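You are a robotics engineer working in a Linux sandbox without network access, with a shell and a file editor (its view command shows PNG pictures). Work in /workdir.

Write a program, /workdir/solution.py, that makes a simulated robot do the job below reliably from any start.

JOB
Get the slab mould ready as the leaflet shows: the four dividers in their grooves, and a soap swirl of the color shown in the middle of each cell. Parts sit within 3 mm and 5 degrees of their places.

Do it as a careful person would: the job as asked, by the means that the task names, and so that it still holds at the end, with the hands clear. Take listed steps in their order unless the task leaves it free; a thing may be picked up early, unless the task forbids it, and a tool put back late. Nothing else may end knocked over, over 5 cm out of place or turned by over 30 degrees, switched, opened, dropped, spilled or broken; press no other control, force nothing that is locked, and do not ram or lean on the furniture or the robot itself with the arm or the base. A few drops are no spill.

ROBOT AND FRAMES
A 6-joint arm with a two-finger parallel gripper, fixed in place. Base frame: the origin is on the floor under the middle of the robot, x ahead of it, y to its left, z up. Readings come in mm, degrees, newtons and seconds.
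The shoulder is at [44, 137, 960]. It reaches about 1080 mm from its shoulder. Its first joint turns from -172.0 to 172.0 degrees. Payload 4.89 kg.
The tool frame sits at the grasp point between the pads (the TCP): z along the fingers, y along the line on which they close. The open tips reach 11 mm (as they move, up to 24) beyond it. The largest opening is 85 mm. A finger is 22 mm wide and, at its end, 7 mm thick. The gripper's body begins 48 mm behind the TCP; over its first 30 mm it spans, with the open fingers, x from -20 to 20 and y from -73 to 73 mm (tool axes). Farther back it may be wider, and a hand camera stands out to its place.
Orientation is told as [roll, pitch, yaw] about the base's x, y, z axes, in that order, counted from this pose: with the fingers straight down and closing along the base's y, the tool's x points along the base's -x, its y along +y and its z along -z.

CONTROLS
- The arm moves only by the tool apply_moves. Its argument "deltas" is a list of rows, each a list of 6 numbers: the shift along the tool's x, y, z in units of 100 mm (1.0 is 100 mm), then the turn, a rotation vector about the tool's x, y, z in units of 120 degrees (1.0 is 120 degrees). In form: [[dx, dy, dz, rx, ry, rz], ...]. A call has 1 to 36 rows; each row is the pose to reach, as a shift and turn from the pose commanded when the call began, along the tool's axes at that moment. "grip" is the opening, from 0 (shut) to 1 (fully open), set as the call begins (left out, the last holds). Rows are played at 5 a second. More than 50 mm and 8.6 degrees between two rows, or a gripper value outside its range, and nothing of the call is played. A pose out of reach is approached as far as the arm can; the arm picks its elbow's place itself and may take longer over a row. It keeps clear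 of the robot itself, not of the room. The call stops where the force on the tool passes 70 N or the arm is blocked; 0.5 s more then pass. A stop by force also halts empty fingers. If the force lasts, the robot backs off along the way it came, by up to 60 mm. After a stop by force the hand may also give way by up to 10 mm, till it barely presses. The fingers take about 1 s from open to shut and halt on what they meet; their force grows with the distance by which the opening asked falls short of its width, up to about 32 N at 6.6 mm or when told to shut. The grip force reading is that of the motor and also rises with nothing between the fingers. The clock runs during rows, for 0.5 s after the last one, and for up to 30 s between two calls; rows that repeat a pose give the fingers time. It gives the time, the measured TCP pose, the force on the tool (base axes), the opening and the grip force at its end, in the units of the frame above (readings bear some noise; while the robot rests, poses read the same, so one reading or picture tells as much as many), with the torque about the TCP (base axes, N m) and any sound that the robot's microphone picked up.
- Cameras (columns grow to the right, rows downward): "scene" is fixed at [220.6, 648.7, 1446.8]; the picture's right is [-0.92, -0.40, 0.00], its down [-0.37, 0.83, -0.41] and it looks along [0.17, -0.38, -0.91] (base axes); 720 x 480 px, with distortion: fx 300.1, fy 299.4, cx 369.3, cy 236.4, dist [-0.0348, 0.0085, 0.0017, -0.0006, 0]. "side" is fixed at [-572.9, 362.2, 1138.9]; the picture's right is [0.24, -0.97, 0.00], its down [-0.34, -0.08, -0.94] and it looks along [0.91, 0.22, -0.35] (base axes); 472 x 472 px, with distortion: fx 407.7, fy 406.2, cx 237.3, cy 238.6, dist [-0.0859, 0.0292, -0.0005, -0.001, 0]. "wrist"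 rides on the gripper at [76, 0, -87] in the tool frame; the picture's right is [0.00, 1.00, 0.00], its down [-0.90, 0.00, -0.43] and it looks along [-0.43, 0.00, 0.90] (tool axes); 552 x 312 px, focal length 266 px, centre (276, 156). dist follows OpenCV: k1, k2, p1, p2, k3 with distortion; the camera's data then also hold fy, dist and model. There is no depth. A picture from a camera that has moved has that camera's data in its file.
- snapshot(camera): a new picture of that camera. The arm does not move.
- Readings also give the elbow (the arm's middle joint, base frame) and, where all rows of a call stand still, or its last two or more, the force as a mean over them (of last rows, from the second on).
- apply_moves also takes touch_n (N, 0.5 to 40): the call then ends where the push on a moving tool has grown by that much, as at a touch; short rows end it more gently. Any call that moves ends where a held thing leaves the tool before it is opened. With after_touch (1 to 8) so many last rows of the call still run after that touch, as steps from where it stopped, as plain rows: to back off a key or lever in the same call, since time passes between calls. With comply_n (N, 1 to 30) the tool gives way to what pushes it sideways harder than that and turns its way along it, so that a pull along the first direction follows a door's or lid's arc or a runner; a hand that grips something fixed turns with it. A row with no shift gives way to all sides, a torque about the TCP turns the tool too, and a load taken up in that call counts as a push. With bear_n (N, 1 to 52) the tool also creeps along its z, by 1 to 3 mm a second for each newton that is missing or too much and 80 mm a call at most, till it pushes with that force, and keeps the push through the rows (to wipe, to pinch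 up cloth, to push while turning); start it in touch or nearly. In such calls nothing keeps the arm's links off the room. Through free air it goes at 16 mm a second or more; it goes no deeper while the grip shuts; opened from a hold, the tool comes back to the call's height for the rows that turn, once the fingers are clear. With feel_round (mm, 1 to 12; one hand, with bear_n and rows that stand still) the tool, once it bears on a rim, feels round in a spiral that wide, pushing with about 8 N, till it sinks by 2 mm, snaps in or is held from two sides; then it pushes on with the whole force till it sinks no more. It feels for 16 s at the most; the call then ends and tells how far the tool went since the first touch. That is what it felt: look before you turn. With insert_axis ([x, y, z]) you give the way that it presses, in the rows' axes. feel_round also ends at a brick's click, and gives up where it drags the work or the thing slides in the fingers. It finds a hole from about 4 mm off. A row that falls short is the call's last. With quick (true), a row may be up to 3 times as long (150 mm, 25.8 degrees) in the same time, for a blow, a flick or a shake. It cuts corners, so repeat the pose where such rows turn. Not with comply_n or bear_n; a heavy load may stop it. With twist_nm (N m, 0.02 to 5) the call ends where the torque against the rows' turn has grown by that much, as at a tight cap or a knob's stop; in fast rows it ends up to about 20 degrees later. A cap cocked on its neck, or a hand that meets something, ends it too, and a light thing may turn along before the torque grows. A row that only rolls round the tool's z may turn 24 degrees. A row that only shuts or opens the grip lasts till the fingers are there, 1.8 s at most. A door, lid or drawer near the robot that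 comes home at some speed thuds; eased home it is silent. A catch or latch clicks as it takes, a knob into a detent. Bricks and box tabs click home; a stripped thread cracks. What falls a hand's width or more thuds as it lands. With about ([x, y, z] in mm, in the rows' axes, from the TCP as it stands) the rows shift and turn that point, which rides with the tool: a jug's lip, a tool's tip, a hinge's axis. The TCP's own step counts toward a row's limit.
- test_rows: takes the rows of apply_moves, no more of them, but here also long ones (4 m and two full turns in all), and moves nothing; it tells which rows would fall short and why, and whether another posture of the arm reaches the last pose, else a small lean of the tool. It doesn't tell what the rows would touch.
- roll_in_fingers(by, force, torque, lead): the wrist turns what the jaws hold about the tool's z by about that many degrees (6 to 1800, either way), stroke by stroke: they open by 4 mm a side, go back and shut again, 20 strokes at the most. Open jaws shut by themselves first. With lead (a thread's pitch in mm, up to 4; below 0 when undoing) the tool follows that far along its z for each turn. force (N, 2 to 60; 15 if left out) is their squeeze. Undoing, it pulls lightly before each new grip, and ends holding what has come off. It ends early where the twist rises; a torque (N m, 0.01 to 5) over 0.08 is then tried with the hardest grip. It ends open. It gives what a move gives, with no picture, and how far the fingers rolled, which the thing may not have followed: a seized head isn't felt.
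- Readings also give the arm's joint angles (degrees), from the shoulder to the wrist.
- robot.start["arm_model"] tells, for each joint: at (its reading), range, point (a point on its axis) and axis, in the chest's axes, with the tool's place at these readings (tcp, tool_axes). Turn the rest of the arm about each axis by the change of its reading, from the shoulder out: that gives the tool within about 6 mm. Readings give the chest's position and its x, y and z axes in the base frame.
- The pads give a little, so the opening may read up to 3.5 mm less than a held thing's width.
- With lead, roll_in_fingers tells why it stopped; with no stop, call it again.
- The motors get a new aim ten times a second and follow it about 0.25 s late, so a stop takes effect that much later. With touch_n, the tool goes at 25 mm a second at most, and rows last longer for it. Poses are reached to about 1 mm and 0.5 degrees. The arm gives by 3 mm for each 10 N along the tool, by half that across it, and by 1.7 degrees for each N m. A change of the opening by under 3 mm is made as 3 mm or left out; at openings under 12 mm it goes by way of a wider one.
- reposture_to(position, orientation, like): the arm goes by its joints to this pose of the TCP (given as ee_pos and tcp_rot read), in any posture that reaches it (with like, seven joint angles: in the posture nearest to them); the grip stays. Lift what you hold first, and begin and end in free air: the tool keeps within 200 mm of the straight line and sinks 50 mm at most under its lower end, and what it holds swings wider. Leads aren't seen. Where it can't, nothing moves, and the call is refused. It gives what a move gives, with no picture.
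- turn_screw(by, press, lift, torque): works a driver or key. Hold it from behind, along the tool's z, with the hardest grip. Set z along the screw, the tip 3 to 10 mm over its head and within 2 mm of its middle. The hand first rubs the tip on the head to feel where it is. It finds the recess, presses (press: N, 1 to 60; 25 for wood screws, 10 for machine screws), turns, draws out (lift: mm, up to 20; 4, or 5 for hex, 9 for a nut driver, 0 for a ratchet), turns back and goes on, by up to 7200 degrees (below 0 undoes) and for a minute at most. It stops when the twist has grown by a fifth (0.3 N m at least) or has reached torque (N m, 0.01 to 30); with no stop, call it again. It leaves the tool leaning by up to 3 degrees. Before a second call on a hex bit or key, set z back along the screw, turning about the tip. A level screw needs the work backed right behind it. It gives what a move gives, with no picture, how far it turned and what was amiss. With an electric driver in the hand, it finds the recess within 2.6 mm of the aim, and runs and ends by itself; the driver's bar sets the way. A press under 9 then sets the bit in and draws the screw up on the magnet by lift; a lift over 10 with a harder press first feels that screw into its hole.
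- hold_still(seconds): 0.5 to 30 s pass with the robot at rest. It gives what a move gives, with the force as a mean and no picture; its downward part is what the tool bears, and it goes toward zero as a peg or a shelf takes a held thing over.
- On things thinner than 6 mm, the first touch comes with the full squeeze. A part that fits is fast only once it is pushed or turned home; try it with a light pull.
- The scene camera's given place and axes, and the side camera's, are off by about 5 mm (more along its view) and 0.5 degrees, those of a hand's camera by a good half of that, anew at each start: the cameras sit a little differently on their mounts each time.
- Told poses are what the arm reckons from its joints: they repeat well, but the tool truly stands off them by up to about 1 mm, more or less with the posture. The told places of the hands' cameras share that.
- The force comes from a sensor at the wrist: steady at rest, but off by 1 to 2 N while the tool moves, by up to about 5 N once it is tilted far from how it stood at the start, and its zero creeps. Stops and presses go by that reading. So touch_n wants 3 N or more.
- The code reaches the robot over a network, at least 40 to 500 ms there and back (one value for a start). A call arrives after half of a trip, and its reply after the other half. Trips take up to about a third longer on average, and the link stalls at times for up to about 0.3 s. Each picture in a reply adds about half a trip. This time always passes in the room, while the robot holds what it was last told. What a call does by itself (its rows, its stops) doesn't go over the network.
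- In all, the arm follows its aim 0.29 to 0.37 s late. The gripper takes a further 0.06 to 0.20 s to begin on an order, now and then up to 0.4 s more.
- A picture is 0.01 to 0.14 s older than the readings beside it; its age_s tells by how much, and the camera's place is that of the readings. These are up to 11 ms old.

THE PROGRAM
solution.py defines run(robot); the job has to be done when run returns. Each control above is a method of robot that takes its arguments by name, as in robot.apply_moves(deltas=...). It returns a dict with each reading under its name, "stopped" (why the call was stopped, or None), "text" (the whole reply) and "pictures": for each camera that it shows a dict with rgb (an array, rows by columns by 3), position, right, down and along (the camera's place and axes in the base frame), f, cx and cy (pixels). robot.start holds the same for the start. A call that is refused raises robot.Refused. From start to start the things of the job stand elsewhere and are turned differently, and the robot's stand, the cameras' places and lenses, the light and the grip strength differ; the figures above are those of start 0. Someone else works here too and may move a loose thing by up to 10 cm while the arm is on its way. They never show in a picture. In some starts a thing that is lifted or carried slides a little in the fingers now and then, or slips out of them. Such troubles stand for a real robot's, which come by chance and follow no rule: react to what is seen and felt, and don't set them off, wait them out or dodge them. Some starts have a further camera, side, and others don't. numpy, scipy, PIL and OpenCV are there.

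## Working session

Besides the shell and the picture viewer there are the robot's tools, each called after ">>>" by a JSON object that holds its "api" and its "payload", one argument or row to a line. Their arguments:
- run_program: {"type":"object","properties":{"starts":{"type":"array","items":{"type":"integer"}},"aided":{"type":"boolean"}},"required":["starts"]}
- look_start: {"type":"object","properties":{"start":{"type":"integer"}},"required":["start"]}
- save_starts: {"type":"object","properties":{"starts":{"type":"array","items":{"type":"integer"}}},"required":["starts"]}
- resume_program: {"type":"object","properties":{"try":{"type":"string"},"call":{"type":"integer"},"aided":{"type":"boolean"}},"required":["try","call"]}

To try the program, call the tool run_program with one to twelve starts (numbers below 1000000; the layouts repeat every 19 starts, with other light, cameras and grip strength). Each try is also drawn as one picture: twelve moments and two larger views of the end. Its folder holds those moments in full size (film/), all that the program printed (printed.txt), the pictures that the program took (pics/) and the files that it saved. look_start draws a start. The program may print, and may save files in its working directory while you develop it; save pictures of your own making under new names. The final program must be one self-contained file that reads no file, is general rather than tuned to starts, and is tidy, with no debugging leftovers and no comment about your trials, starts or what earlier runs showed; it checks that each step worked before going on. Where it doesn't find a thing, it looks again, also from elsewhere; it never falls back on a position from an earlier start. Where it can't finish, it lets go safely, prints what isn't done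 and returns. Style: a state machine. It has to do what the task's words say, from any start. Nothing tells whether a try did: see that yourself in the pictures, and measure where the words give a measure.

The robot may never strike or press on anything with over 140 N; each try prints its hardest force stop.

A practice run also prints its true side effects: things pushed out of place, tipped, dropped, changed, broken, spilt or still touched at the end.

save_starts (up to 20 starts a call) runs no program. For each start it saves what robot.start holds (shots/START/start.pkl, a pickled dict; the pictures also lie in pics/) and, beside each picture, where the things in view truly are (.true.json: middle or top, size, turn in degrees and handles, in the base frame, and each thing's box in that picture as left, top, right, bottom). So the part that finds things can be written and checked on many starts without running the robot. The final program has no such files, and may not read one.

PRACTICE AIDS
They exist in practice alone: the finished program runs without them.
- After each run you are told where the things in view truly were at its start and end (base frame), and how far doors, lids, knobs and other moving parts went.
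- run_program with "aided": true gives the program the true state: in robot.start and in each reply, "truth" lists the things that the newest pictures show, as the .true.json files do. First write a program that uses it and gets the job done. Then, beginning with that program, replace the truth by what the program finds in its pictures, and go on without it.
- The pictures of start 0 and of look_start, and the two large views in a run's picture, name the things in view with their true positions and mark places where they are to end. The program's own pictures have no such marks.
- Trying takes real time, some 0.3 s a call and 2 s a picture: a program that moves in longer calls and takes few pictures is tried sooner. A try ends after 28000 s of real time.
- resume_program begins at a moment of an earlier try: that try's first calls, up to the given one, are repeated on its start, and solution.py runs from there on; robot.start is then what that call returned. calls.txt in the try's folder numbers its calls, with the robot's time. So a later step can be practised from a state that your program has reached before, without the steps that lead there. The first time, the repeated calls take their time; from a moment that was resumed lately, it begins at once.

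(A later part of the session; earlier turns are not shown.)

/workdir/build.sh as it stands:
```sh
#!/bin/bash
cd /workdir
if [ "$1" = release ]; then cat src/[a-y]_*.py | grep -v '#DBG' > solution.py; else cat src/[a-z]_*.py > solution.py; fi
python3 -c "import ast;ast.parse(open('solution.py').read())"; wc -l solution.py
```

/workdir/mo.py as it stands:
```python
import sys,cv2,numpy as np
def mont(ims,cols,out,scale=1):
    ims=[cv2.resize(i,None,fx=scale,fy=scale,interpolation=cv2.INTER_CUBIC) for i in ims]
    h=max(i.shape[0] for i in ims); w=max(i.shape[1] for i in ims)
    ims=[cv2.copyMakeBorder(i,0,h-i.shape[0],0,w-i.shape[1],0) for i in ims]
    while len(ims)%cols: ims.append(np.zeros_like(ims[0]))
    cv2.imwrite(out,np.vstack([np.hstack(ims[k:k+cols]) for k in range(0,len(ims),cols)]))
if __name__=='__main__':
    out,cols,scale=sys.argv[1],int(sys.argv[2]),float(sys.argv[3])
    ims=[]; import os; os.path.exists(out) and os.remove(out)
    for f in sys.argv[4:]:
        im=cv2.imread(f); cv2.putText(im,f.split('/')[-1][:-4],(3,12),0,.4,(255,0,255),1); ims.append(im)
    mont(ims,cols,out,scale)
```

```bash
cd /workdir; sed -n 1,470p src/g_job.py
```

```text
# ---------------------------------------------------------------- the job

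Slot = namedtuple("Slot", "kind place yaw")
SLOTS = [Slot("long", (0.0, side * PITCH[1] / 2, FLOOR + TALL - RIM), 0.0) for side in (1, -1)] + \
        [Slot("short", (side * PITCH[0] / 2, 0.0, FLOOR + TALL - RIM), 90.0) for side in (1, -1)]
CELLS = {((col - 1) * PITCH[0], (1 - row) * PITCH[1], FLOOR + SWIRL_TALL / 2 - RIM): colour
         for row, colours in enumerate(PLAN) for col, colour in enumerate(colours)}
# The TCP's lowest height on the way between places: with a swirl, and otherwise.
CARRY_SWIRL, CARRY = RIM + 55.0, RIM + 75.0
CELL_HALF = np.subtract(PITCH, THICK) / 2
WORKSPACE = np.array([400.0, 400.0, TABLE])


class Stuck(Exception):
    """The job cannot be carried on."""


class Job:
    """A state machine: each state is a method that returns the next one."""

    def __init__(self, robot):
        self.robot, self.arm = robot, Arm(robot)
        self.mount, self.balance, self.margin = np.zeros(6), np.ones(3, np.float32), 16
        self.mould, self.boards = None, {}
        self.open_slots, self.open_cells = list(SLOTS), list(CELLS)
        self.slot = self.swirl = self.cell = self.stray = None     # what is being worked on
        self.held = self.taken_at = None    # its pose in the tool frame, and the tool's as it took it
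        self.racked, self.swirls = [], []   # the dividers and swirls that are known to wait
        self.settled, self.visited, self.misses, self.views, self.search = [], [], [], [], None
        self.tries, self.least_left = Counter(), len(SLOTS) + len(CELLS)

    def run(self):
        state = self.survey
        while state:
            try:
                log('STATE',state.__name__,self.arm.reply['time'])  #DBG
                state = state()
            except (Stuck, self.robot.Refused) as reason:
                state = self.give_up(reason)

    def count(self, task, limit):
        self.tries[task] += 1
        if self.tries[task] > limit:
            raise Stuck(f"{task} failed {limit} times")
        return self.tries[task]

    def book_progress(self):
        """Each part that is newly in place starts the counts of tries afresh."""
        left = len(self.open_slots) + len(self.open_cells)
        if left < self.least_left:
            self.least_left, self.tries, self.visited, self.misses = left, Counter(), [], []

    # ---- looking and moving

    def look(self):
        reply = self.robot.snapshot(camera="wrist")
        self.truth = reply.get('truth',[])  #DBG
        view = HandView(reply["pictures"]["wrist"], self.mount, self.balance, self.arm.opening, self.margin); view.truth=self.truth; view.raw=reply["pictures"]["wrist"]; return view  #DBG
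        return HandView(reply["pictures"]["wrist"], self.mount, self.balance, self.arm.opening, self.margin)

    def fixed_views(self):
        return [View(self.robot.snapshot(camera=name)["pictures"][name])
                for name in self.robot.start["pictures"] if name != "wrist"]

    def travel(self, place, axes, height=CARRY, **options):
        """Goes up, across and down, clear of all that is on the table."""
        arm, legs = self.arm, []
        if arm.place[2] < height - 1:
            legs.append((at_height(arm.place, height), arm.axes))
        if place[2] < height - 1:
            legs.append((at_height(place, height), axes))
        if not arm.go(*legs, (place, axes), **options):
            log('  travel stopped',arm.reply['stopped'],arm.place,place)  #DBG
            return False
        return True

    def look_from(self, camera, yaw, grip=None, raised=0.0):
        """A picture with the camera at this place, tilted and drawn in as far as reach demands."""
        for lean in range(0, 60, 3):
            axes = tool_axes(yaw, leaning(outward(camera), lean) + leaning(yaw, raised))
            place = camera - axes @ HandView.CAMERA_PLACE - heading(outward(camera)) * 3 * lean
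            if in_reach(place, axes):
                break
        self.travel(place, axes, grip=grip)
        return self.look()

    def look_round(self, centre, height, back, raised):
        """Takes four pictures of a place, from all round it."""
        yaws = sorted(outward(centre) + np.array([-135.0, -45.0, 45.0, 135.0]))
        if Arm.parameters(self.arm.place, self.arm.axes)[6] > outward(centre):
            yaws.reverse()
        self.views = [self.look_from(at_height(centre, TABLE + height) - back * heading(yaw), yaw, 0.0, raised)
                      for yaw in yaws]
        for view in self.views:
            before = self.mould
            if self.track_mould(view) and gap(before, self.mould) < 6:
                self.mould = before

    def drag(self, top, yaw, shift):
        """Presses the shut fingertips on a thing and slides it along."""
        arm, place, axes = self.arm, top + tip_depth(0.0) * UP, tool_axes(yaw)
        self.travel(place + 25.0 * UP, axes, grip=0.0, rest=3)
        arm.go((place - 7.0 * UP, axes), step=2.0, touch_n=3.0)
        log('  drag',top,shift,round(arm.place[2]-place[2],1))  #DBG
        if abs(arm.place[2] - place[2]) < 6:
            arm.shift(shift, step=4.0, bear_n=5.0)
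        arm.shift(30.0 * UP, step=10.0)

    def slot_pose(self, slot):
        yaw = nearest_yaw(self.mould[3] + slot.yaw, outward(self.mould))
        return np.r_[placed(self.mould, slot.place), yaw]

    def track_mould(self, view):
        """Updates the mould's pose from a picture; tells whether the picture showed it."""
        fit = fit_mould(view, self.mould) or fit_mould(view, self.mould, (3, 2), 0.0)
        if fit is None:
            for _, guess in find_mould(view, self.mould, 160.0):
                fit = fit_mould(view, np.r_[guess[:3], nearest_yaw(guess[3], self.mould[3])])
        if fit is None or abs(fit[0][2] - RIM) > 3.5:
            return False
        if gap(fit[0],self.mould)>1: log('  MOULD MOVED',self.mould,fit[0])  #DBG
        self.mould = fit[0]
        return True

    def search_mould(self, guesses):
        """Looks from high up at each guess until the hand's camera has the mould."""
        for guess in guesses:
            yaw = outward(guess)
            view = self.look_from(at_height(guess, RIM + 370.0) - 200.0 * heading(yaw), yaw)
            like = yaw - 90 if self.mould is None else self.mould[3]
            for height in (RIM, RIM - 9.0, RIM + 9.0):
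                for _, rough in find_mould(view, at_height(guess, height), 250.0, count=2):
                    fit = fit_mould(view, np.r_[rough[:3], nearest_yaw(rough[3], like)])
                    if fit is not None:
                        self.mould = fit[0]
                        return (view, *fit)
        raise Stuck("the mould was not found")

    def sweep(self):
        """Places all round the robot's reach, for a search."""
        return [at_height(FIRST_AXIS + 650.0 * heading(yaw), TABLE) for yaw in (60, 30, 90, 0, 120, -30)]

    def refind_mould(self):
        self.count("finding the mould", 8)
        self.search_mould([self.mould] + self.sweep())

    def find_board(self, name):
        """Looks for a board anew: with the fixed cameras, then with the hand's."""
        self.count(f"finding the {name}", 6)
        def views():
            yield from self.fixed_views()
            for guess in self.sweep():
                yaw = outward(guess)
                yield self.look_from(at_height(guess, RIM + 370.0) - 200.0 * heading(yaw), yaw)
        for view in views():
            boards = find_boards(view, WORKSPACE, 600.0)
            if name in boards:
                self.boards[name] = boards[name]
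                return
        raise Stuck(f"the board with the {name} was not found")

    # ---- states: getting ready

    def survey(self):
        guesses = []
        for name, picture in self.robot.start["pictures"].items():
            if name != "wrist":
                view = View(picture)
                guesses += find_mould(view, at_height(WORKSPACE, RIM), 600.0, count=2)
                self.boards = find_boards(view, WORKSPACE, 600.0) | self.boards
        guesses = [pose for _, pose in sorted(guesses, key=lambda guess: -guess[0])]
        sight = self.search_mould(guesses[:3] + self.sweep())
        self.mount, self.mould, _ = calibrate([sight])
        self.balance = colour_balance(sight[0])
        return self.calibrate_camera

    def calibrate_camera(self):
        self.count("calibrating the hand's camera", 4)
        ahead, sights = nearest_yaw(self.mould[3], outward(self.mould), 90.0), []
        for spin, height, back, aside in ((0, 290, 110, 80), (0, 180, 125, 0), (0, 290, 110, -80),
                                          (-80, 190, 130, 0), (80, 190, 130, 0)):
            yaw = ahead + spin
            view = self.look_from(self.mould[:3] + height * UP - back * heading(yaw)
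                                  + aside * heading(yaw + 90), yaw)
            fit = fit_mould(view, self.mould)
            if fit is None:
                self.refind_mould()
                return self.calibrate_camera
            sights.append((view, *fit))
        mount, self.mould, worst = calibrate(sights)
        log('  calibrated',mount.round(2),self.mould.round(2),round(worst,2),self.balance)  #DBG
        if worst > 0.6:
            return self.calibrate_camera
        self.mount, self.margin = mount, 4
        return self.inspect

    def inspect(self):
        """Looks into the mould, notes what is in place and picks the next step."""
        yaw = nearest_yaw(self.mould[3] + 90, outward(self.mould))
        before = self.mould
        view = self.look_from(self.mould[:3] + 230.0 * UP - 90.0 * heading(yaw), yaw, FULL_OPENING)
        if not self.track_mould(view):
            self.refind_mould()
            return self.inspect
        if gap(before, self.mould) > 8 or abs(before[3] - self.mould[3]) > 8:
            return self.inspect
        self.open_cells, self.settled = [], []
        for cell, colour in CELLS.items():
            swirl = fit_swirl(view, Swirl(colour, placed(self.mould, cell), UP), 6.0, slack=0.3)
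            if swirl and (cell==self.cell or gap(swirl.centre, placed(self.mould, cell)) > 1.8): log('  cell',cell[:2],swirl.colour,(swirl.centre-placed(self.mould, cell)).round(1),round(angle_between(swirl.axis,UP),1),round(fit_swirl.l,2))  #DBG
            if swirl and self.is_in_place(swirl, cell):
                self.settled.append(swirl)
            else:
                self.open_cells.append(cell)
        # A stray swirl may hide a divider, so these are checked before the swirls and after them.
        if self.open_slots or not self.open_cells:
            self.open_slots = [s for s in SLOTS if not is_seated(view, s, self.mould)]
        self.book_progress()
        if self.open_slots:
            self.slot = min(self.open_slots, key=lambda s: (s.kind != "long", -gap(self.slot_pose(s), FIRST_AXIS)))
            return self.fetch_divider
        self.swirls = [s for s in self.swirls if not self.in_mould(s.centre, 25.0)]
        self.note(find_swirls(view, self.mould, 200.0, self.settled), mould_too=True)
        if len(self.swirls) < len(self.open_cells):
            self.arm.set_grip(0.0)
            self.note(find_swirls(self.look(), self.mould, 200.0, self.settled), mould_too=True)
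        return self.choose_swirl

    # ---- states: dividers

    def spot_divider(self, kind):
        """The rough pose of a divider of this kind on its board, or None."""
        if "dividers" not in self.boards:
            self.find_board("dividers")
        board = self.boards["dividers"]
        yaw = nearest_yaw(board[3] + 90, outward(board))
        for aside in (0.0, 70.0, -70.0):
            view = self.look_from(board[:3] + 300.0 * UP - 130.0 * heading(yaw)
                                  + aside * heading(yaw + 90), yaw, FULL_OPENING)
            self.racked = [(each, pose) for each in LENGTH for pose in find_dividers(view, each, board, 260.0)
                           if not self.in_mould(pose)]
            found = [pose for each, pose in self.racked if each == kind]
            if found:
                pose = min(found, key=lambda pose: gap(pose, self.mould))
                self.racked = [entry for entry in self.racked if entry[1] is not pose]
                return pose
        return None

    def in_mould(self, point, margin=0.0):
        return (np.abs(local(self.mould, point[:3])[:2]) < np.add(WALL_HALF, margin)).all()

    @staticmethod
    def divider_grip(kind, pose, from_end=GRIP_FROM_END):
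        """Where the TCP is when it holds a divider at pose."""
        return placed(pose, (from_end - LENGTH[kind] / 2, 0.0, GRIP_OVER_TOP))

    def fetch_divider(self):
        kind, arm = self.slot.kind, self.arm
        tries = self.count("fetching a divider", 9)
        pose = self.spot_divider(kind)
        if pose is None and self.held is None:
            self.find_board("dividers")
            return self.fetch_divider
        if pose is None or tries % 3 == 0:
            self.stray = Plate((self.boards["dividers"] if pose is None else pose)[:3], None)
            return self.seek_divider
        for _ in range(4):
            pose[3] = nearest_yaw(pose[3], outward(pose))
            above = self.divider_grip(kind, pose, END_IN_VIEW) + 90.0 * UP
            self.travel(above, tool_axes(pose[3]), grip=50.0)
            view = self.look()
            exact = fit_divider(view, kind, pose)
            log('  divider',pose.round(1),exact if exact is None else exact.round(2))  #DBG
            if exact is None:
                near = [p for p in find_dividers(view, kind, pose, 160.0) if gap(p, pose) < 30]
                if not near:
                    return self.fetch_divider
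                pose = near[0]
                continue
            shift, pose = local(pose, exact[:3]), exact
            if abs(shift[1]) < 2.5 and abs(shift[0]) < 12:
                break
        else:
            return self.fetch_divider
        grip, axes = self.divider_grip(kind, pose, END_IN_VIEW), tool_axes(pose[3])
        arm.go((grip + 50.0 * UP, axes), (grip + 28.0 * UP, axes), step=15.0, grip=22.0, rest=3)
        if arm.go((grip, axes), step=3.0, touch_n=5.0) and self.take_divider(pose):
            arm.shift(25.0 * UP, step=8.0, touch_n=12.0)
            return self.carry_divider if self.holds(THICK) else self.recover
        arm.set_grip(22.0)
        arm.shift(60.0 * UP)
        return self.fetch_divider

    def take_divider(self, pose):
        """With the open fingers astride a standing divider, finds its end and shuts them on it."""
        kind, arm = self.slot.kind, self.arm
        for _ in range(3):
            exact = fit_divider(self.look(), kind, pose)
            log('  astride',pose.round(2),exact if exact is None else exact.round(2))  #DBG
            if exact is not None:
                arm.go((self.divider_grip(kind, exact), tool_axes(exact[3])), step=5.0, touch_n=5.0)
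                arm.set_grip(0.0)
                place, axes = self.taken_at = arm.measured()
                self.held = Plate((exact[:3] - TALL / 2 * UP - place) @ axes * [1, 0, 1], FINGERS_DOWN)
                return self.holds(THICK)
            arm.shift(10.0 * arm.axes[:, 0], step=5.0, touch_n=5.0)
        return False

    @property
    def held_top(self):
        return self.held.centre + TALL / 2 * self.held.axes[:, 2]

    def holds(self, width):
        return width - 2.5 < self.arm.opening < width + 2.5 and self.arm.reply["grasp_force"] > 3

    def carry_divider(self):
        """Brings the divider over the mould, its end over the wood, and sees if it has slid."""
        kind, arm = self.slot.kind, self.arm
        self.count("carrying a divider", 16)
        goal, before = self.slot_pose(self.slot), self.mould
        camera = HandView.CAMERA_PLACE + HandView.CAMERA_AXES @ self.mount[:3]
        end = self.held_top + [LENGTH[kind] / 2, 0.0, 0.0]
        behind = camera + (end - camera) * (85.0 - camera[2]) / (end[2] - camera[2])
        wall = placed(goal, (-LENGTH[kind] / 2 - 1.0 - WALL / 2, 0.0, 0.0))
        self.travel(at_height(wall + behind[0] * heading(goal[3]), RIM + 85.0), tool_axes(goal[3]))
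        view = self.look()
        if not self.holds(THICK):
            return self.recover
        if not self.track_mould(view):
            self.refind_mould()
        if gap(before, self.mould) > 2 or abs(before[3] - self.mould[3]) > 1:
            return self.carry_divider
        held = fit_held_divider(view, kind, self.held_top)
        held = None if held is None else fit_near_end(view, kind, held, 10.0)
        log('  carried',self.held_top.round(2),held if held is None else view.to_tool(held[:3]).round(2),dbg(self,'divider'))  #DBG
        if held is None or abs(view.to_tool(held[:3])[0] - self.held_top[0]) > 2.2:
            return self.regrip_divider
        return self.line_up_divider

    def line_up_divider(self):
        """Brings the divider just over its grooves, in the arm's steps of 1 mm and 0.5 degrees."""
        kind, arm = self.slot.kind, self.arm
        self.count("seating a divider", 14)
        goal = self.slot_pose(self.slot)
        grip, axes = self.divider_grip(kind, goal), tool_axes(goal[3])
        arm.go((at_height(grip, arm.place[2]), axes), step=20.0, rest=0)
        if not arm.go((grip + (RIM - FLOOR + 4.0) * UP, axes), step=5.0, touch_n=6.0):
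            return self.regrip_divider
        for _ in range(4):
            view = self.look()
            if not self.holds(THICK):
                return self.recover
            if not self.track_mould(view) or gap(goal, self.slot_pose(self.slot)) > 5:
                return self.carry_divider
            held = fit_held_divider(view, kind, self.held_top)
            if held is None:
                return self.regrip_divider
            goal = self.slot_pose(self.slot)
            spin = round(2 * wrap(goal[3] - held[3], 180)) / 2
            foot = held[:3] + TALL * view.tool[1][:, 2]
            shift = goal[:3] - view.tool[0] - turn(spin * UP) @ (foot - view.tool[0])
            steps = [at_height(np.floor(shift) + (i, j, 0), 0.0) for i in (0, 1) for j in (0, 1)]
            step = min(steps, key=lambda s: np.hypot(*((s - shift) @ turn(UP * goal[3]))[:2] * (1, 2)))
            log('  error',local(goal,foot)[:2].round(2),round(wrap(goal[3]-held[3],180),2),step,spin,view.to_tool(held[:3]).round(2),dbg(self,'divider'))  #DBG
            if not spin and not step.any():
                break
            arm.go((arm.place + step, turn(spin * UP) @ arm.axes), rest=2)
        return self.seat_divider

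    def seat_divider(self):
        """Wiggles the divider into its grooves and lowers it until it stands on the floor."""
        arm = self.arm
        start = at_height(arm.place, RIM + TALL + self.held_top[2])
        along, across = arm.axes[:, 0], arm.axes[:, 1]
        legs = [(start + 1.2 * (a * along + b * across) - (1 + 0.6 * k) * UP, arm.axes)
                for k, a in enumerate((0, 1, -1, 0, 1, -1)) for b in (1, 1, -1, -1)]
        if arm.go(*legs, (start - 5.0 * UP, arm.axes), touch_n=16.0):
            arm.go((start - (RIM - FLOOR + 4.0) * UP, arm.axes), step=2.0, touch_n=8.0)
        proud = arm.place[2] - start[2] + RIM - FLOOR
        log('  seat depth',round(proud,1),arm.force,arm.opening)  #DBG
        if not self.holds(THICK):
            return self.recover
        if abs(proud) > 2.5:
            arm.go((at_height(arm.place, CARRY + 20.0), arm.axes), step=6.0, touch_n=15.0)
            return self.regrip_divider
        arm.set_grip(16.0)
        arm.shift(40.0 * UP, step=15.0)
        return self.inspect

    def regrip_divider(self):
        """Stands the held divider on the mould's wall, which levels it, and takes it anew."""
        kind, arm = self.slot.kind, self.arm
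        self.count("taking a divider anew", 12)
        wall = np.sign(self.slot.place[:2]) * np.add(WALL_HALF, WALL / 2)
        stand = self.slot_pose(Slot(kind, (*wall, TALL), self.slot.yaw))
        axes = turn(UP * stand[3]) @ self.held.axes.T
        grip = stand[:3] - axes @ self.held_top
        arm.go((at_height(arm.place, grip[2] + 60.0), arm.axes), (grip + 60.0 * UP, axes), step=20.0)
        arm.go((grip - 15.0 * UP, axes), step=2.0, touch_n=9.0)
        log('  stood',(arm.place-grip).round(1))  #DBG
        if not self.holds(THICK):
            return self.recover
        if arm.place[2] < grip[2] - 13:
            return self.carry_divider
        arm.set_grip(13.0)
        arm.go((self.divider_grip(kind, stand, END_IN_VIEW), tool_axes(stand[3])), step=5.0)
        if not self.take_divider(stand):
            return self.recover
        arm.shift(25.0 * UP, step=10.0)
        return self.line_up_divider

    # ---- states: a divider that has left the fingers

    def recover(self):
        """Notes where the divider was lost, and sees whether it has only dropped back into its rack."""
        log('  LOST',self.arm.place)  #DBG
        kind = self.slot.kind
        self.stray, self.misses = Plate(self.arm.place + self.arm.axes @ self.held.centre, None), []
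        self.arm.set_grip(30.0)
        if gap(self.stray.centre, self.boards["dividers"]) < 130 and self.spot_divider(kind) is not None:
            if 1 + sum(each == kind for each, _ in self.racked) == sum(s.kind == kind for s in self.open_slots):
                return self.fetch_divider
        return self.seek_divider

    def standing(self):
        """Kind and pose of the dividers that are known to stand in the mould or on their board."""
        return self.racked + [(slot.kind, self.slot_pose(slot)) for slot in SLOTS if slot not in self.open_slots]

    def ground(self, points, views=(), swirls=True):
        """The height of what is under each point; a board is told by its colour in views."""
        heights = np.full(len(points), TABLE)
        if views:
            warmth = np.array([tints(view.colours(points * (1, 1, 0) + BOARD * UP))[0] for view in views])
            heights[2 * (warmth > 0.27).sum(0) > np.isfinite(warmth).sum(0)] = BOARD
        beyond = (np.abs(local(self.mould, points)[:, :2]) - WALL_HALF).max(1)
        heights = np.select([beyond < -LINER - 1, beyond < WALL + 1], [FLOOR, RIM], heights)
        for kind, pose in self.standing():
            heights[(np.abs(local(pose, points)[:, :2]) < (LENGTH[kind] / 2, THICK / 2 + 1)).all(1)] = pose[2]
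        for swirl in self.swirls + self.settled if swirls else ():
            off = np.linalg.norm((points - swirl.centre)[:, :2], axis=1)
            heights = np.maximum(heights, swirl.centre[2] + np.minimum(12.0, 60.0 - 3.5 * off))
        return heights

    def clash(self, grip, views=(), swirls=True):
        """How deep the hand would have to go into other things for a grip."""
        hand = hand_points(grip)
        return max((self.ground(hand, views, swirls) - hand[:, 2]).max(), 0.0)

    def spot_stray(self, centre):
        """The likeliest stray divider round centre: score, plate, and the place and views it was seen in."""
        self.look_round(centre, 250.0, 165.0, 18.0)
        found = find_plates(self.views, self.slot.kind)
        dump(self, self.views, found)  #DBG
        sightings = [(0.0, None, centre, self.views)]
        route = np.linspace(self.boards["dividers"], self.mould, 8)
        for score, plate in found:
            yaw, upright = bearing(plate.axes[:, 0]), abs(plate.axes[2, 2]) > 0.85
            if not upright and self.in_mould(plate.centre, -20.0) and abs(wrap(yaw - self.mould[3], 90)) < 4:
                score *= 0.7        # the mould's own edges can look like that
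            known = upright and any(abs(local(pose, plate.centre)[1]) < 12 and abs(wrap(yaw - pose[3], 180)) < 4
                                    and abs(plate.centre[2] + TALL / 2 - pose[2]) < 10
                                    for kind, pose in self.standing() if kind == self.slot.kind)
            if not known and min(gap(plate.centre, place) for place in route) < 150:
                sightings.append((score, plate, centre, self.views))
        return max(sightings, key=lambda sighting: sighting[0])

    def seek_divider(self):
        """Finds the stray divider, and picks the way to take it."""
        self.count("picking up a divider", 20)
```

```bash
cd /workdir; sed -n 471,885p src/g_job.py; cat src/z_dbg.py
```

```text
        sightings = []
        for centre in (self.stray.centre, self.mould, self.boards["dividers"]):
            sightings.append(self.spot_stray(centre))
            score, plate = sightings[-1][:2]
            if score > 0.25 and gap(plate.centre, centre) > 50:
                sightings[-1] = self.spot_stray(plate.centre)
            if sightings[-1][0] > 0.48:
                break
        score, plate, _, self.views = max(sightings, key=lambda sighting: sighting[0])
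        if score < 0.36:
            return self.inspect
        if np.linalg.norm(plate.centre - self.stray.centre) > 12:
            self.misses = []
        self.stray = plate
        return self.scoop_divider if abs(plate.axes[2, 1]) > 0.95 else self.pick_divider

    def hold(self, plate):
        """Notes how the divider, now shut in the fingers, lies in them."""
        place, axes = self.taken_at = self.arm.measured()
        along = plate.axes[:, 0] @ axes * [1, 0, 1]
        along, up = -np.sign(along[0]) * unit(along), plate.axes[:, 2] @ axes
        if self.holds(THICK):
            up = np.cross(along, (0, 1, 0))
            up *= np.sign(up @ (plate.axes[:, 2] @ axes))
        self.held = Plate((plate.centre - place) @ axes * [1, 0, 1], np.c_[along, np.cross(up, along), up])

    def pick_divider(self):
        """Takes the stray divider from above, by its faces if it is steep and else by its edges."""
        arm, out = self.arm, self.bridge()[1]

        def cost(grip):
            laying = np.sign(grip.axes[:, 1] @ self.stray.axes[:, 2]) * np.cross(out, UP)
            spin = abs(wrap(bearing(laying) - outward(grip.place))) if grip.width > THICK else 0.0
            return (grip.cost + 20 * max(self.clash(grip, self.views) - 1.5, 0)
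                    + 0.05 * min(wrist_spin(*grip[:2]) + spin + 1e4 * (spin > 160), 1e4)
                    + 100 * sum(gap(grip.place, miss) < 25 for miss in self.misses))

        grip = min(plate_grips(self.slot.kind, self.stray), key=cost)
        log('  pick',round(cost(grip)),grip.place,Arm.parameters(grip.place,grip.axes)[3:],grip[2:],round(self.clash(grip,self.views),1))  #DBG
        if abs(self.stray.axes[2, 1]) > 0.8 and (self.clash(grip, self.views) > 3.5 or len(self.misses) > 2):
            return self.drag_divider
        way = grip.axes[:, 2]
        self.travel(grip.place - 45.0 * way, grip.axes, grip=grip.opening)
        if not arm.go((grip.place + 7.0 * way, grip.axes), step=2.0, touch_n=4.0):
            arm.shift(-1.0 * way)
        log('  reached',round((arm.place-grip.place)@way,1))  #DBG
        self.misses.append(grip.place)
        if (arm.place - grip.place) @ way > -5:
            arm.set_grip(0.0)
            log('  shut',arm.opening)  #DBG
            if self.holds(THICK) or 30 < arm.opening < TALL + 2.5:
                self.hold(self.stray)
                arm.shift(50.0 * UP, step=5.0, touch_n=12.0)
                upright = self.holds(THICK) and self.held.axes[2, 2] < 0
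                return self.regrip_divider if upright else self.lay_divider
            arm.set_grip(grip.opening)
        arm.shift(-45.0 * way, step=10.0)
        return self.seek_divider

    def drag_divider(self):
        """Slides a divider that lies flat to where the fingers have room beside it."""
        plate, half = self.stray, LENGTH[self.slot.kind] / 2
        outline = plate.centre + np.array([(t, 0, z) for t in np.linspace(-half, half, 15) for z in (-17, 17)]) @ plate.axes.T
        grips = [g for g in plate_grips(self.slot.kind, plate) if g.width > THICK and g.axes[:, 0] @ plate.axes[:, 0] > 0]
        away = heading(outward(plate.centre))

        def cost(shift):
            swept = np.concatenate([outline + part * shift for part in np.linspace(0.2, 1.0, 5)])
            in_the_way = (self.ground(swept, self.views) - swept[:, 2] > 1.0).mean()
            beside = [self.clash(grip._replace(place=grip.place + shift, opening=grip.opening + 10), self.views)
                      for grip in grips]
            return 300 * in_the_way + 5 * np.mean(np.sort(beside)[:3]) + 0.1 * np.hypot(*shift[:2]) + max(-shift @ away - 15, 0)

        shift = min((far * heading(bearing(plate.axes[:, 0]) + yaw) for far in (20, 40, 70, 100, 140)
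                     for yaw in range(0, 360, 15)), key=cost)
        self.drag(plate.centre + THICK / 2 * UP, nearest_yaw(bearing(plate.axes[:, 0]) + 90, bearing(away)), shift)
        self.stray, self.misses = Plate(plate.centre + shift, None), []
        return self.seek_divider

    def bridge(self):
        """Where a divider can lie across the mould: its middle, and the way for its top edge to point."""
        u, v, _ = np.sum([slot.place for slot in self.open_slots], 0)
        u = u or local(self.mould, FIRST_AXIS)[0]
        height = max([0.0] + [slot.place[2] for slot in SLOTS if slot not in self.open_slots])
        return placed(self.mould, (0.0, np.copysign(12.0, -v), height + THICK / 2)), np.sign(u) * heading(self.mould[3])

    def lay_divider(self):
        """Lays the divider flat across the mould, where a finger can get under it."""
        arm, (middle, out) = self.arm, self.bridge()
        along = np.cross(out, UP)
        if self.holds(THICK):
            along, lean = heading(nearest_yaw(bearing(along), outward(middle))), 45.0
        else:
            along *= np.sign(self.held.axes[1, 2])
            roll = -np.degrees(np.arcsin(self.held.axes[2, 2]))
            lean = roll - np.clip(roll, -12, 12)
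        axes = tool_axes(bearing(along), np.cross(UP, out) * lean)
        place = middle - axes @ self.held.centre
        self.travel(place + 45.0 * UP, axes, step=20.0)
        if arm.opening < 1:
            return self.recover
        arm.go((place - 12.0 * UP, axes), step=2.0, touch_n=5.0)
        log('  laid',arm.place-place,arm.opening,lean)  #DBG
        arm.set_grip(arm.opening + 14.0)
        arm.shift(-30.0 * axes[:, 2], step=6.0)
        self.stray, self.misses = Plate(middle, None), []
        return self.seek_divider

    def scoop_divider(self):
        """Takes a divider that lies flat by its faces, if there is room for a finger under its top edge."""
        arm, plate = self.arm, self.stray

        def cost(grip):
            beside = [grip._replace(place=grip.place + off * plate.axes[:, 0]) for off in (-5.0, 0.0, 5.0)]
            return grip.cost + 20 * sum(self.clash(each, self.views) for each in beside)

        grip = min(scoop_grips(plate), key=cost)
        log('  scoop',round(min(cost(grip),9999)),grip.place,Arm.parameters(*grip[:2])[3:],self.clash(grip,self.views))  #DBG
        if cost(grip) > 150 or len(self.misses) > 1:
            return self.pick_divider
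        self.misses.append(grip.place)
        normal, way, _ = scoop_frame(plate)
        back = -40.0 * grip.axes[:, 2]
        self.travel(grip.place + back, grip.axes, grip=grip.opening)
        if arm.go((grip.place, grip.axes), step=2.0, touch_n=5.0):
            arm.shift(18.0 * normal - 3.0 * plate.axes[:, 2], step=3.0)
            arm.set_grip(0.0)
            log('  shut',arm.opening,arm.force)  #DBG
            if self.holds(THICK):
                along = plate.axes[:, 0]
                self.hold(Plate(plate.centre - TALL / 2 * (plate.axes[:, 2] + way),
                                np.c_[along, np.cross(-way, along), -way]))
                arm.shift(50.0 * UP, step=8.0)
                return self.regrip_divider
            arm.set_grip(grip.opening)
        arm.shift(back, step=8.0)
        return self.seek_divider

    # ---- states: swirls

    def note(self, seen, mould_too=False):
        """Adds swirls to those known to wait, but none out of reach or on the leaflet behind the mould."""
        for swirl in seen:
            behind, aside, _ = local(np.r_[self.mould[:3], outward(self.mould)], swirl.centre)
            if (300 < gap(swirl.centre, FIRST_AXIS) < 1050 and (behind < 200 or abs(aside) > 0.75 * behind)
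                    and (mould_too or not self.in_mould(swirl.centre, 10.0))):
                self.swirls = [s for s in self.swirls if gap(s.centre, swirl.centre) > 25] + [swirl]

    def sightings(self):
        """The loose swirls in one picture after another: of their board, round the mould, of everything."""
        board = self.boards["swirls"]
        for centre in (board, (board + self.mould) / 2, self.mould):
            for spin in (0.0, 80.0, -80.0):
                yaw = outward(centre) + spin
                view = self.look_from(at_height(centre, BOARD + 270.0) - 170.0 * heading(yaw), yaw, FULL_OPENING)
                yield find_swirls(view, centre, 260.0)
        for view in self.fixed_views():
            view.rgb *= colour_balance(view)
            yield find_swirls(view, self.mould, 550.0)

    def choose_swirl(self):
        """Picks the next swirl: strays in the mould in turn, else one for the farthest empty cell."""
        if not self.open_cells:
            return self.finish
        if "swirls" not in self.boards:
            self.find_board("swirls")
        strays = [s for s in self.swirls if self.in_mould(s.centre, 25.0)]
        cells = self.free_cells({s.colour for s in self.swirls})
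        if strays:
            # A swirl that is in place has to come out again if a stray is wedged in beside it.
            crowded = [s for s in self.settled if any(gap(s.centre, stray.centre) < 36 for stray in strays)]
            self.swirl = min(strays + crowded, key=lambda s: sum(
                s.colour == seen.colour and gap(s.centre, seen.centre) < 25 for seen in self.visited))
        elif cells and (self.search or len(self.swirls) >= len(self.open_cells)):
            self.swirl = min((s for s in self.swirls if s.colour == CELLS[cells[0]]),
                             key=lambda s: gap(s.centre, self.mould))
        else:
            return self.seek_swirls
        self.visited.append(self.swirl)
        self.swirls = [s for s in self.swirls if s is not self.swirl]
        self.settled = [s for s in self.settled if s is not self.swirl]
        return self.fetch_swirl

    def seek_swirls(self):
        self.search = self.search or self.sightings()
        seen = next(self.search, None)
        if seen is None:
            self.count("finding a swirl", 1)
            self.search = None
            return self.inspect
        self.note(seen)
        log('  swirls',[(s.colour[0],*s.centre[:2].astype(int).tolist()) for s in self.swirls])  #DBG
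        return self.choose_swirl

    def free_cells(self, colours):
        """The empty cells for these colours, the farthest first: no swirl is then carried over another."""
        cells = [cell for cell in self.open_cells if CELLS[cell] in colours
                 and not any(gap(placed(self.mould, cell), s.centre) < 36 for s in self.swirls)]
        return sorted(cells, key=lambda cell: -gap(placed(self.mould, cell), self.boards["swirls"]))

    def fetch_swirl(self):
        """Has a close look at the chosen swirl: one if it stands on its board, else from all round."""
        self.count("fetching a swirl", 30)
        rough, swirl = self.swirl, None
        if not self.in_mould(rough.centre, 25.0):
            yaw = outward(rough.centre)
            view = self.look_from(at_height(rough.centre, BOARD + 185.0) - 105.0 * heading(yaw), yaw, 60.0)
            swirl = fit_swirl(view, rough._replace(axis=UP), 22.0, tilts=(0.0, 22.0), least=0.82)
            seen = find_swirls(view, rough.centre, 130.0, [swirl] if swirl else [])
            self.note(seen)
            if swirl is None and all(gap(s.centre, rough.centre) > 35 for s in seen):
                log('  swirl failed to show',rough.centre)  #DBG
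                return self.choose_swirl
        if swirl is None:
            self.look_round(rough.centre, 215.0, *((85.0, 8.0) if self.in_mould(rough.centre, 25.0) else (140.0, 16.0)))
            swirl = locate_swirl(self.views, rough)
            dumps(self,rough)  #DBG
        log('  swirl',swirl and (swirl.colour,swirl.centre.round(1),round(angle_between(swirl.axis,UP),1)),[(t['name'][0],t['centre'],t['tilt']) for t in self.truth if 'soap' in t['name'] and gap(t['centre'],rough.centre)<30])  #DBG
        self.swirls = [s for s in self.swirls if gap(s.centre, (swirl or rough).centre) > 25]
        if swirl is None or any(gap(swirl.centre, s.centre) < 5 and swirl.centre[2] < RIM for s in self.settled):
            return self.choose_swirl
        cells = self.free_cells([swirl.colour])
        self.swirl, self.cell = swirl, cells[0] if cells else None
        for cell in cells:
            if self.is_in_place(swirl, cell):
                self.open_cells.remove(cell)
                return self.choose_swirl
        return self.take_swirl if cells or self.in_mould(swirl.centre, 25.0) else self.choose_swirl

    def is_in_place(self, swirl, cell):
        off = swirl.centre - placed(self.mould, cell)
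        return swirl.colour == CELLS[cell] and np.hypot(*off[:2]) < 1.8 and abs(off[2]) < 6 and swirl.axis[2] > 0.98

    def take_swirl(self):
        arm, swirl = self.arm, self.swirl
        in_cell = self.in_mould(swirl.centre) and swirl.centre[2] < FLOOR + TALL + 3
        if in_cell and abs(swirl.axis[2]) < 0.25 and swirl.centre[2] < FLOOR + SWIRL_RADIUS + 4:
            swirl = swirl._replace(centre=at_height(swirl.centre, FLOOR + SWIRL_RADIUS))
        grip = min(swirl_grips(swirl), default=None, key=lambda grip: (
            grip.cost + 30 * self.clash(grip, swirls=False) + 10 * self.clash(grip)
            + in_cell * angle_between(grip.axes[:, 2], -UP)))
        if grip is None:
            return self.choose_swirl
        log('  grip',grip.place.round(1),Arm.parameters(*grip[:2])[3:].round(1),grip.opening,round(grip.cost),round(self.clash(grip,swirls=False),1),round(self.clash(grip),1))  #DBG
        missed = any(gap(swirl.centre, miss) < 3 for miss in self.misses)
        if in_cell and (missed or self.clash(grip, swirls=False) > 1):
            return self.drag_swirl
        self.travel(grip.place + 45.0 * UP, grip.axes, grip.place[2] + 60.0, grip=grip.opening, rest=2)
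        arm.go((grip.place, grip.axes), step=3.0, touch_n=5.0)
        if arm.place[2] < grip.place[2] + 4:
            arm.set_grip(0.0)
            log('  shut',arm.opening)  #DBG
            if self.holds(SWIRL_TALL) or self.holds(2 * SWIRL_RADIUS):
                place, axes = self.taken_at = arm.measured()
                squarely = grip.width == 2 * SWIRL_RADIUS and self.holds(grip.width)
                axis = unit(swirl.axis @ axes * (1, 0, 1)) if squarely else np.array([0.0, 1.0, 0.0])
                self.held = Swirl(swirl.colour, (swirl.centre - place) @ axes * (1, 0, 1), axis)
                self.search = None
                arm.shift(35.0 * UP, step=10.0)
                return self.set_swirl if self.cell and angle_between(axis, -UP) < 10 else self.restand_swirl
            arm.set_grip(grip.opening)
        log('  grasp failed',arm.opening,round(arm.place[2]-grip.place[2],1))  #DBG
        self.misses.append(swirl.centre)
        arm.shift(45.0 * UP, step=15.0)
        return self.fetch_swirl

    def drag_swirl(self):
        """Makes room round a swirl in a cell: slides it if it stands, else rolls it or tips it over."""
        swirl, yaw = self.swirl, nearest_yaw(self.mould[3] + 90, outward(self.mould))
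        tries = self.count("freeing a swirl", 16)
        cell = min((np.r_[placed(self.mould, cell), self.mould[3]] for cell in CELLS),
                   key=lambda cell: gap(cell, swirl.centre))
        goal, on_floor = np.zeros(3), swirl.centre[2] < FLOOR + 20
        for other in self.swirls + self.settled:
            if on_floor and (np.abs(local(cell, other.centre)[:2]) < CELL_HALF).all():
                # Of two in a cell, one goes into a corner and then the other to the middle of the far side.
                mate = local(cell, (locate_swirl(self.views, other) or other).centre)[:2]
                cornered = (np.abs(mate) > CELL_HALF - SWIRL_RADIUS - 5).all()
                goal[:2] = np.sign(local(cell, swirl.centre)[:2] - mate) * (2.0 if cornered else 20.0, 13.0)
        shift = at_height(placed(cell, goal) - swirl.centre, 0.0)
        top = at_height(swirl.centre, swirl_rims(swirl.centre, swirl.axis)[:, 2].max())
        if on_floor and abs(swirl.axis[2]) < 0.7:
            along, across = heading(bearing(swirl.axis)), heading(bearing(swirl.axis) + 90)
            yaw = nearest_yaw(bearing(across), yaw)
            if tries % 2 and abs(shift @ across) > 4:
                shift = np.clip(2 * shift @ across, -18, 18) * across
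            else:
                shift = np.copysign(32.0, shift @ along) * along
                top += 3.0 * unit(shift)
        room = CELL_HALF - 1.0 - np.abs(turn(UP * (yaw - cell[3]))[:2, :2]) @ (11.0, FINGER_THICK)
        start, end = (placed(cell, np.clip(local(cell, point), np.r_[-room, 0], np.r_[room, TALL]))
                      for point in (top, top + shift))
        self.drag(start, yaw, end - start)
        self.misses = []
        return self.inspect

    def holding_pose(self, centre, yaw):
        """The tool pose that has the held swirl at centre, as nearly upright as the hand may lean."""
        lean = 0.0 if abs(self.held.axis[1]) > 0.9 else np.clip(upright_lean(self.held.axis), -60.0, 40.0)
        axes = tool_axes(yaw, leaning(yaw, lean))
        return centre - axes @ self.held.centre, axes

    def measure_held_swirl(self, view):
        guess = Swirl(None, view.from_tool(self.held.centre), view.tool[1] @ self.held.axis)
        swirl = fit_swirl(view, guess, 12.0, tilts=(0.0, 15.0), slack=0.3)
        log('  in hand',self.held.centre.round(1),swirl and (view.to_tool(swirl.centre).round(1),round(angle_between(swirl.axis,guess.axis),1)),self.arm.opening,dbg(self,'swirl'))  #DBG
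        if swirl and (np.linalg.norm(swirl.centre - guess.centre) > 2.5 or angle_between(swirl.axis, guess.axis) > 4):
            self.held = Swirl(self.held.colour, view.to_tool(swirl.centre), swirl.axis @ view.tool[1])

    def lower_swirl(self, place, axes):
        """Lowers the held swirl till it touches; tells whether that was at about this tool pose."""
        arm = self.arm
        arm.go((at_height(place, max(arm.place[2], place[2] + 50.0)), axes), (place + 50.0 * UP, axes), step=20.0, rest=0)
        if arm.go((place + 5.0 * UP, axes), step=4.0, touch_n=5.0):
            arm.shift(-17.0 * UP, step=1.0, touch_n=3.0)
        log('  lowered',(arm.place-place).round(1),arm.opening)  #DBG
        return abs(arm.place[2] - place[2]) < 9 and arm.opening > 15

    def release_swirl(self):
        self.arm.set_grip(self.arm.opening + 8.0)
        self.arm.shift(45.0 * UP, step=15.0)

    def restand_swirl(self):
        """Puts the held swirl on a free place of its board, nearer to upright, to take it anew."""
        arm = self.arm
        self.count("standing a swirl up", 12)

        def cost(grip):
            spot = grip.place + grip.axes @ self.held.centre
            room = min([gap(spot, s.centre) for s in self.swirls] + [gap(spot, miss) + 25 for miss in self.misses] + [60])
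            return (0.1 * gap(spot, FIRST_AXIS) + 0.1 * wrist_spin(*grip[:2]) - 3 * room + 10 * self.clash(grip)
                    + cramping(*grip[:2]))

        spots = placed(self.boards["swirls"], [(x, y, 14.0) for x in range(-75, 76, 25) for y in range(-90, 91, 30)])
        grip = min((Grip(*self.holding_pose(spot, outward(spot) + spin), 38.0, 30.0, 0.0)
                    for spot in spots for spin in range(-120, 121, 30)), key=cost)
        spot = grip.place + grip.axes @ self.held.centre
        log('  restand',spot,Arm.parameters(*grip[:2])[3:])  #DBG
        self.travel(at_height(grip.place, CARRY_SWIRL), grip.axes, CARRY_SWIRL, step=30.0)
        if arm.opening < 15:
            return self.lose_swirl
        if not self.lower_swirl(*grip[:2]):
            self.misses.append(spot)
            return self.restand_swirl
        self.release_swirl()
        self.swirl = Swirl(self.held.colour, at_height(spot, BOARD + SWIRL_TALL / 2), UP)
        if self.cell is None:
            self.note([self.swirl])
            return self.inspect
        return self.fetch_swirl

    def set_swirl(self):
        """Carries the held swirl to its cell and stands it in the middle."""
        arm = self.arm
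        tries = self.count("setting a swirl", 20)
        yaw = nearest_yaw(self.mould[3] + 90, outward(self.mould))
        place, axes = self.holding_pose(placed(self.mould, self.cell), yaw)
        self.travel(at_height(place, CARRY_SWIRL), axes, CARRY_SWIRL, step=30.0)
        if not self.holds(2 * SWIRL_RADIUS):
            return self.lose_swirl
        arm.go((at_height(place, RIM + 100.0), axes), step=20.0)
        view, before = self.look(), self.mould
        if not self.track_mould(view):
            self.refind_mould()
        if gap(before, self.mould) > 8 or not self.holds(2 * SWIRL_RADIUS):
            return self.set_swirl
        self.measure_held_swirl(view)
        if angle_between(self.held.axis, -UP) > 20:
            return self.restand_swirl
        middle = placed(self.mould, self.cell)
        if not self.lower_swirl(*self.holding_pose(middle, nearest_yaw(self.mould[3] + 90, yaw))):
            log('  lowering failed')  #DBG
            if tries % 2 and self.holds(2 * SWIRL_RADIUS):
                return self.set_swirl
            self.cell = None
            return self.restand_swirl if self.holds(2 * SWIRL_RADIUS) else self.lose_swirl
        swirl = fit_swirl(self.look(), Swirl(None, middle, UP), 12.0, slack=0.3)
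        log('  standing',swirl and ((swirl.centre-middle).round(1),round(angle_between(swirl.axis,UP),1)))  #DBG
        if swirl and gap(swirl.centre, middle) > 1.2:
            there = arm.place + at_height(middle - swirl.centre, 3.0)
            arm.go((arm.place + 3.0 * UP, arm.axes), (there, arm.axes), step=2.0, touch_n=5.0)
            arm.shift(-7.0 * UP, step=1.0, touch_n=3.0)
        self.release_swirl()
        return self.inspect

    def lose_swirl(self):
        """Goes on without the swirl that has left the fingers; it is found like any other."""
        log('  LOST swirl',self.arm.place)  #DBG
        self.arm.shift(30.0 * UP, step=10.0)
        return self.inspect

    # ---- states: the end

    def finish(self):
        print("The mould is ready: four dividers and nine swirls are in place.")

    def give_up(self, reason):
        """Puts what the hand holds back where it was taken, clears the hand and says what is left."""
        arm = self.arm
        try:
            if arm.opening > 1.5 and arm.reply["grasp_force"] > 3 and self.taken_at:
                place, axes = self.taken_at
                self.travel(place + 45.0 * UP, axes, step=20.0)
                arm.go((place - 5.0 * UP, axes), step=2.0, touch_n=4.0)
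                arm.set_grip(arm.opening + 10.0)
            arm.go((at_height(arm.place, max(arm.place[2], RIM + 120.0)), arm.axes), step=15.0, touch_n=15.0)
        except self.robot.Refused as refusal:
            print(f"The hand could not be cleared: {refusal}")
        print(f"Not finished, as {reason}. Still to be put in: {len(self.open_slots)} dividers, "
              f"and swirls {[CELLS[cell] for cell in self.open_cells]}.")


def run(robot):
    np.set_printoptions(precision=2,suppress=True,linewidth=170)  #DBG
    Job(robot).run()


def log(*a):
    with open('log.txt','a') as f: print(*a,file=f)
    if any(k in str(a[0]) for k in ('XLOST','failed')): print(*a)
def dbg(self,name):
    p,a=self.arm.measured()
    return [(((np.array(t['centre'])-p)@a).round(1),t['tilt']) for t in self.truth if t['name'].endswith(name) and t['centre'][2]>800]

def dump(self,views,found):
    import pickle
    n=DUMPS[0]; DUMPS[0]+=1
    T=[]
    for v in views:
        T+=[t for t in v.truth if t['name']==self.slot.kind+' divider' and t not in T]
    pickle.dump(dict(kind=self.slot.kind,mount=self.mount,balance=self.balance,far=[v.raw for v in views],near=[],truth=T,mould=self.mould),open(f'drop{n:02d}.pkl','wb'))
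    s=''
    for sc,p in found[:3]:
        t=min(T,key=lambda t:np.linalg.norm(t['centre']-p.centre)) if T else None
        e=np.linalg.norm(t['centre']-p.centre) if T else 99
        s+=f" | {sc:.2f} {p.centre.round()} "+(f"e={e:.1f} tilt {angle_between(p.axes[:,2],UP):.0f}/{t['tilt']}" if e<12 else 'x')
    log('  plates',n,s)

DUMPS=[0,0]
def dumps(self,rough):
    import pickle
    n=DUMPS[1]; DUMPS[1]+=1
    T=[t for v in self.views for t in v.truth if t['name'].startswith(rough.colour)]
    pickle.dump(dict(rough=tuple(rough),mount=self.mount,balance=self.balance,far=[v.raw for v in self.views],truth=min(T,key=lambda t:gap(t['centre'],rough.centre)) if T else None,mould=self.mould),open(f'sw{n:02d}.pkl','wb'))
```

```bash
cd /workdir; cat x_drop.py; echo ------; cat x_sw.py; echo -----; cat dev.py; cat sl.sh
```

```text
class T(Job):
    """drops each divider on its way, several times"""
    def carry_divider(self):
        return self.drop() if self.tries['drops',self.slot]<N else Job.carry_divider(self)
    def line_up_divider(self):
        if self.tries['drops',self.slot]<N:
            log('RECOVERED after',self.tries['picking up a divider'],'seeks')
            return self.drop()
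        if self.tries['picking up a divider']: log('RECOVERED after',self.tries['picking up a divider'],'seeks'); self.tries['picking up a divider']=0
        return Job.line_up_divider(self)
    def choose_swirl(self): return None
    def fetch_divider(self):
        self.origin=None; return Job.fetch_divider(self)
    def drop(self):
        arm=self.arm; kind=self.slot.kind
        self.tries['drops',self.slot]+=1
        for k in list(self.tries):
            if isinstance(k,str) and k!='dump': self.tries[k]=0
        if not hasattr(self,'rng'): self.rng=np.random.default_rng(int(abs(self.mould[0])*1e3)%1000+SEED)
        goal=self.slot_pose(self.slot); H=RIM+self.rng.uniform(60,85)
        arm.go((at_height(arm.place,H),arm.axes))
        if self.origin is None: self.origin=Arm.parameters(arm.place,arm.axes)
        a=self.origin; b=Arm.parameters(at_height(self.divider_grip(kind,goal),H),tool_axes(goal[3])); a[2]=H
        f=self.rng.uniform(0.05,1.0); L=np.linalg.norm((b-a)[:3]); n=int(max(L/22,abs(b[6]-a[6])/6))
        pose=lambda t:((a+t*(b-a))[:3],tool_axes((a+t*(b-a))[6]))
        f0=max(f-2/n,0)
        arm.go(pose(f0),step=25)
        if not self.holds(THICK): return self.recover
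        arm.go(pose(min(f0+5/n,1)),step=22,grip=12)
        log('DROP',kind,round(f,2))
        return self.recover
def run(robot):
    np.set_printoptions(precision=1,suppress=True,linewidth=170)
    T(robot).run()
N=2; SEED=0
------

class T(Job):
    """drops each swirl once, somewhere on its way"""
    nd=0
    def set_swirl(self):
        arm=self.arm
        if not hasattr(self,'rng'): self.rng=np.random.default_rng(int(abs(self.mould[0])*1e3)%1000+SEED); self.done=set()
        if len(self.open_cells) in self.done: return Job.set_swirl(self)
        self.done.add(len(self.open_cells))
        rng=self.rng; n=self.nd; self.nd+=1
        yaw=nearest_yaw(self.mould[3]+90,outward(self.mould))
        goal=placed(self.mould,self.cell)
        way=unit(at_height(goal-arm.place,0))
        goal=placed(self.mould,(rng.choice([-37,37])+rng.uniform(-10,10),rng.uniform(-80,80),0) if n%2 else (rng.uniform(-100,100),rng.choice([-30,30])+rng.uniform(-10,10),0))
        ax=tool_axes(yaw); goal[2]=CARRY_SWIRL
        self.travel(goal-50*way,ax,CARRY_SWIRL)
        arm.go((goal,ax)); arm.set_grip(45)
        log('DROP',n,local(self.mould,goal)[:2].round())
        return self.lose_swirl
def run(robot):
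    np.set_printoptions(precision=1,suppress=True,linewidth=170)
    T(robot).run()
SEED=0
-----
import json,glob,time,sys,pickle
import warnings; warnings.filterwarnings('ignore')
for f in sorted(glob.glob('/workdir/src/[a-f]_*.py')): exec(compile(open(f).read(),f,'exec'))
from mo import mont
np.set_printoptions(precision=2,suppress=True,linewidth=170)
def pic(run,n,cam='wrist'):
    d=f'{run:03d}_*' if isinstance(run,int) else f'{run[0]:03d}_start{run[1]}'
    b=glob.glob(f'/workdir/runs/{d}/pics/{n:03d}_{cam}.json')[0][:-5]
    p=json.load(open(b+'.json')); p['rgb']=cv2.imread(b+'.png')[...,::-1]; return p
def show(v): return np.nan_to_num(v if isinstance(v,np.ndarray) else v.rgb,nan=90)[...,::-1].clip(0,255).astype(np.uint8).copy()
import re
def info(run,s):
    t=open(f'/workdir/runs/{run:03d}_start{s}/log.txt').read()
    m=re.search(r'calibrated \[(.*?)\] \[(.*?)\] \S+ \[(.*?)\]',t)
    return [np.array(g.split(),float) for g in m.groups()]
def pics(run,s): return sorted(int(f.split('/')[-1][:3]) for f in glob.glob(f'/workdir/runs/{run:03d}_start{s}/pics/*wrist.png'))
#!/bin/bash
# compact swirl log: run start
sed -n '/STATE choose_swirl/,$p' /workdir/runs/$1_start$2/log.txt | grep -v -E "^STATE|in hand|standing|  cell|LOST|swirls \[|MOVED" | sed 's/array//g; s/[][(),]/ /g; s/\.[0-9]*//g; s/  */ /g' | cut -c1-110
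```

```bash
cd /workdir; sed -i 's/^N=2; SEED=0/N=1; SEED=1/' x_drop.py; ./build.sh; cat x_drop.py >> solution.py
```

```text
1972 solution.py
```

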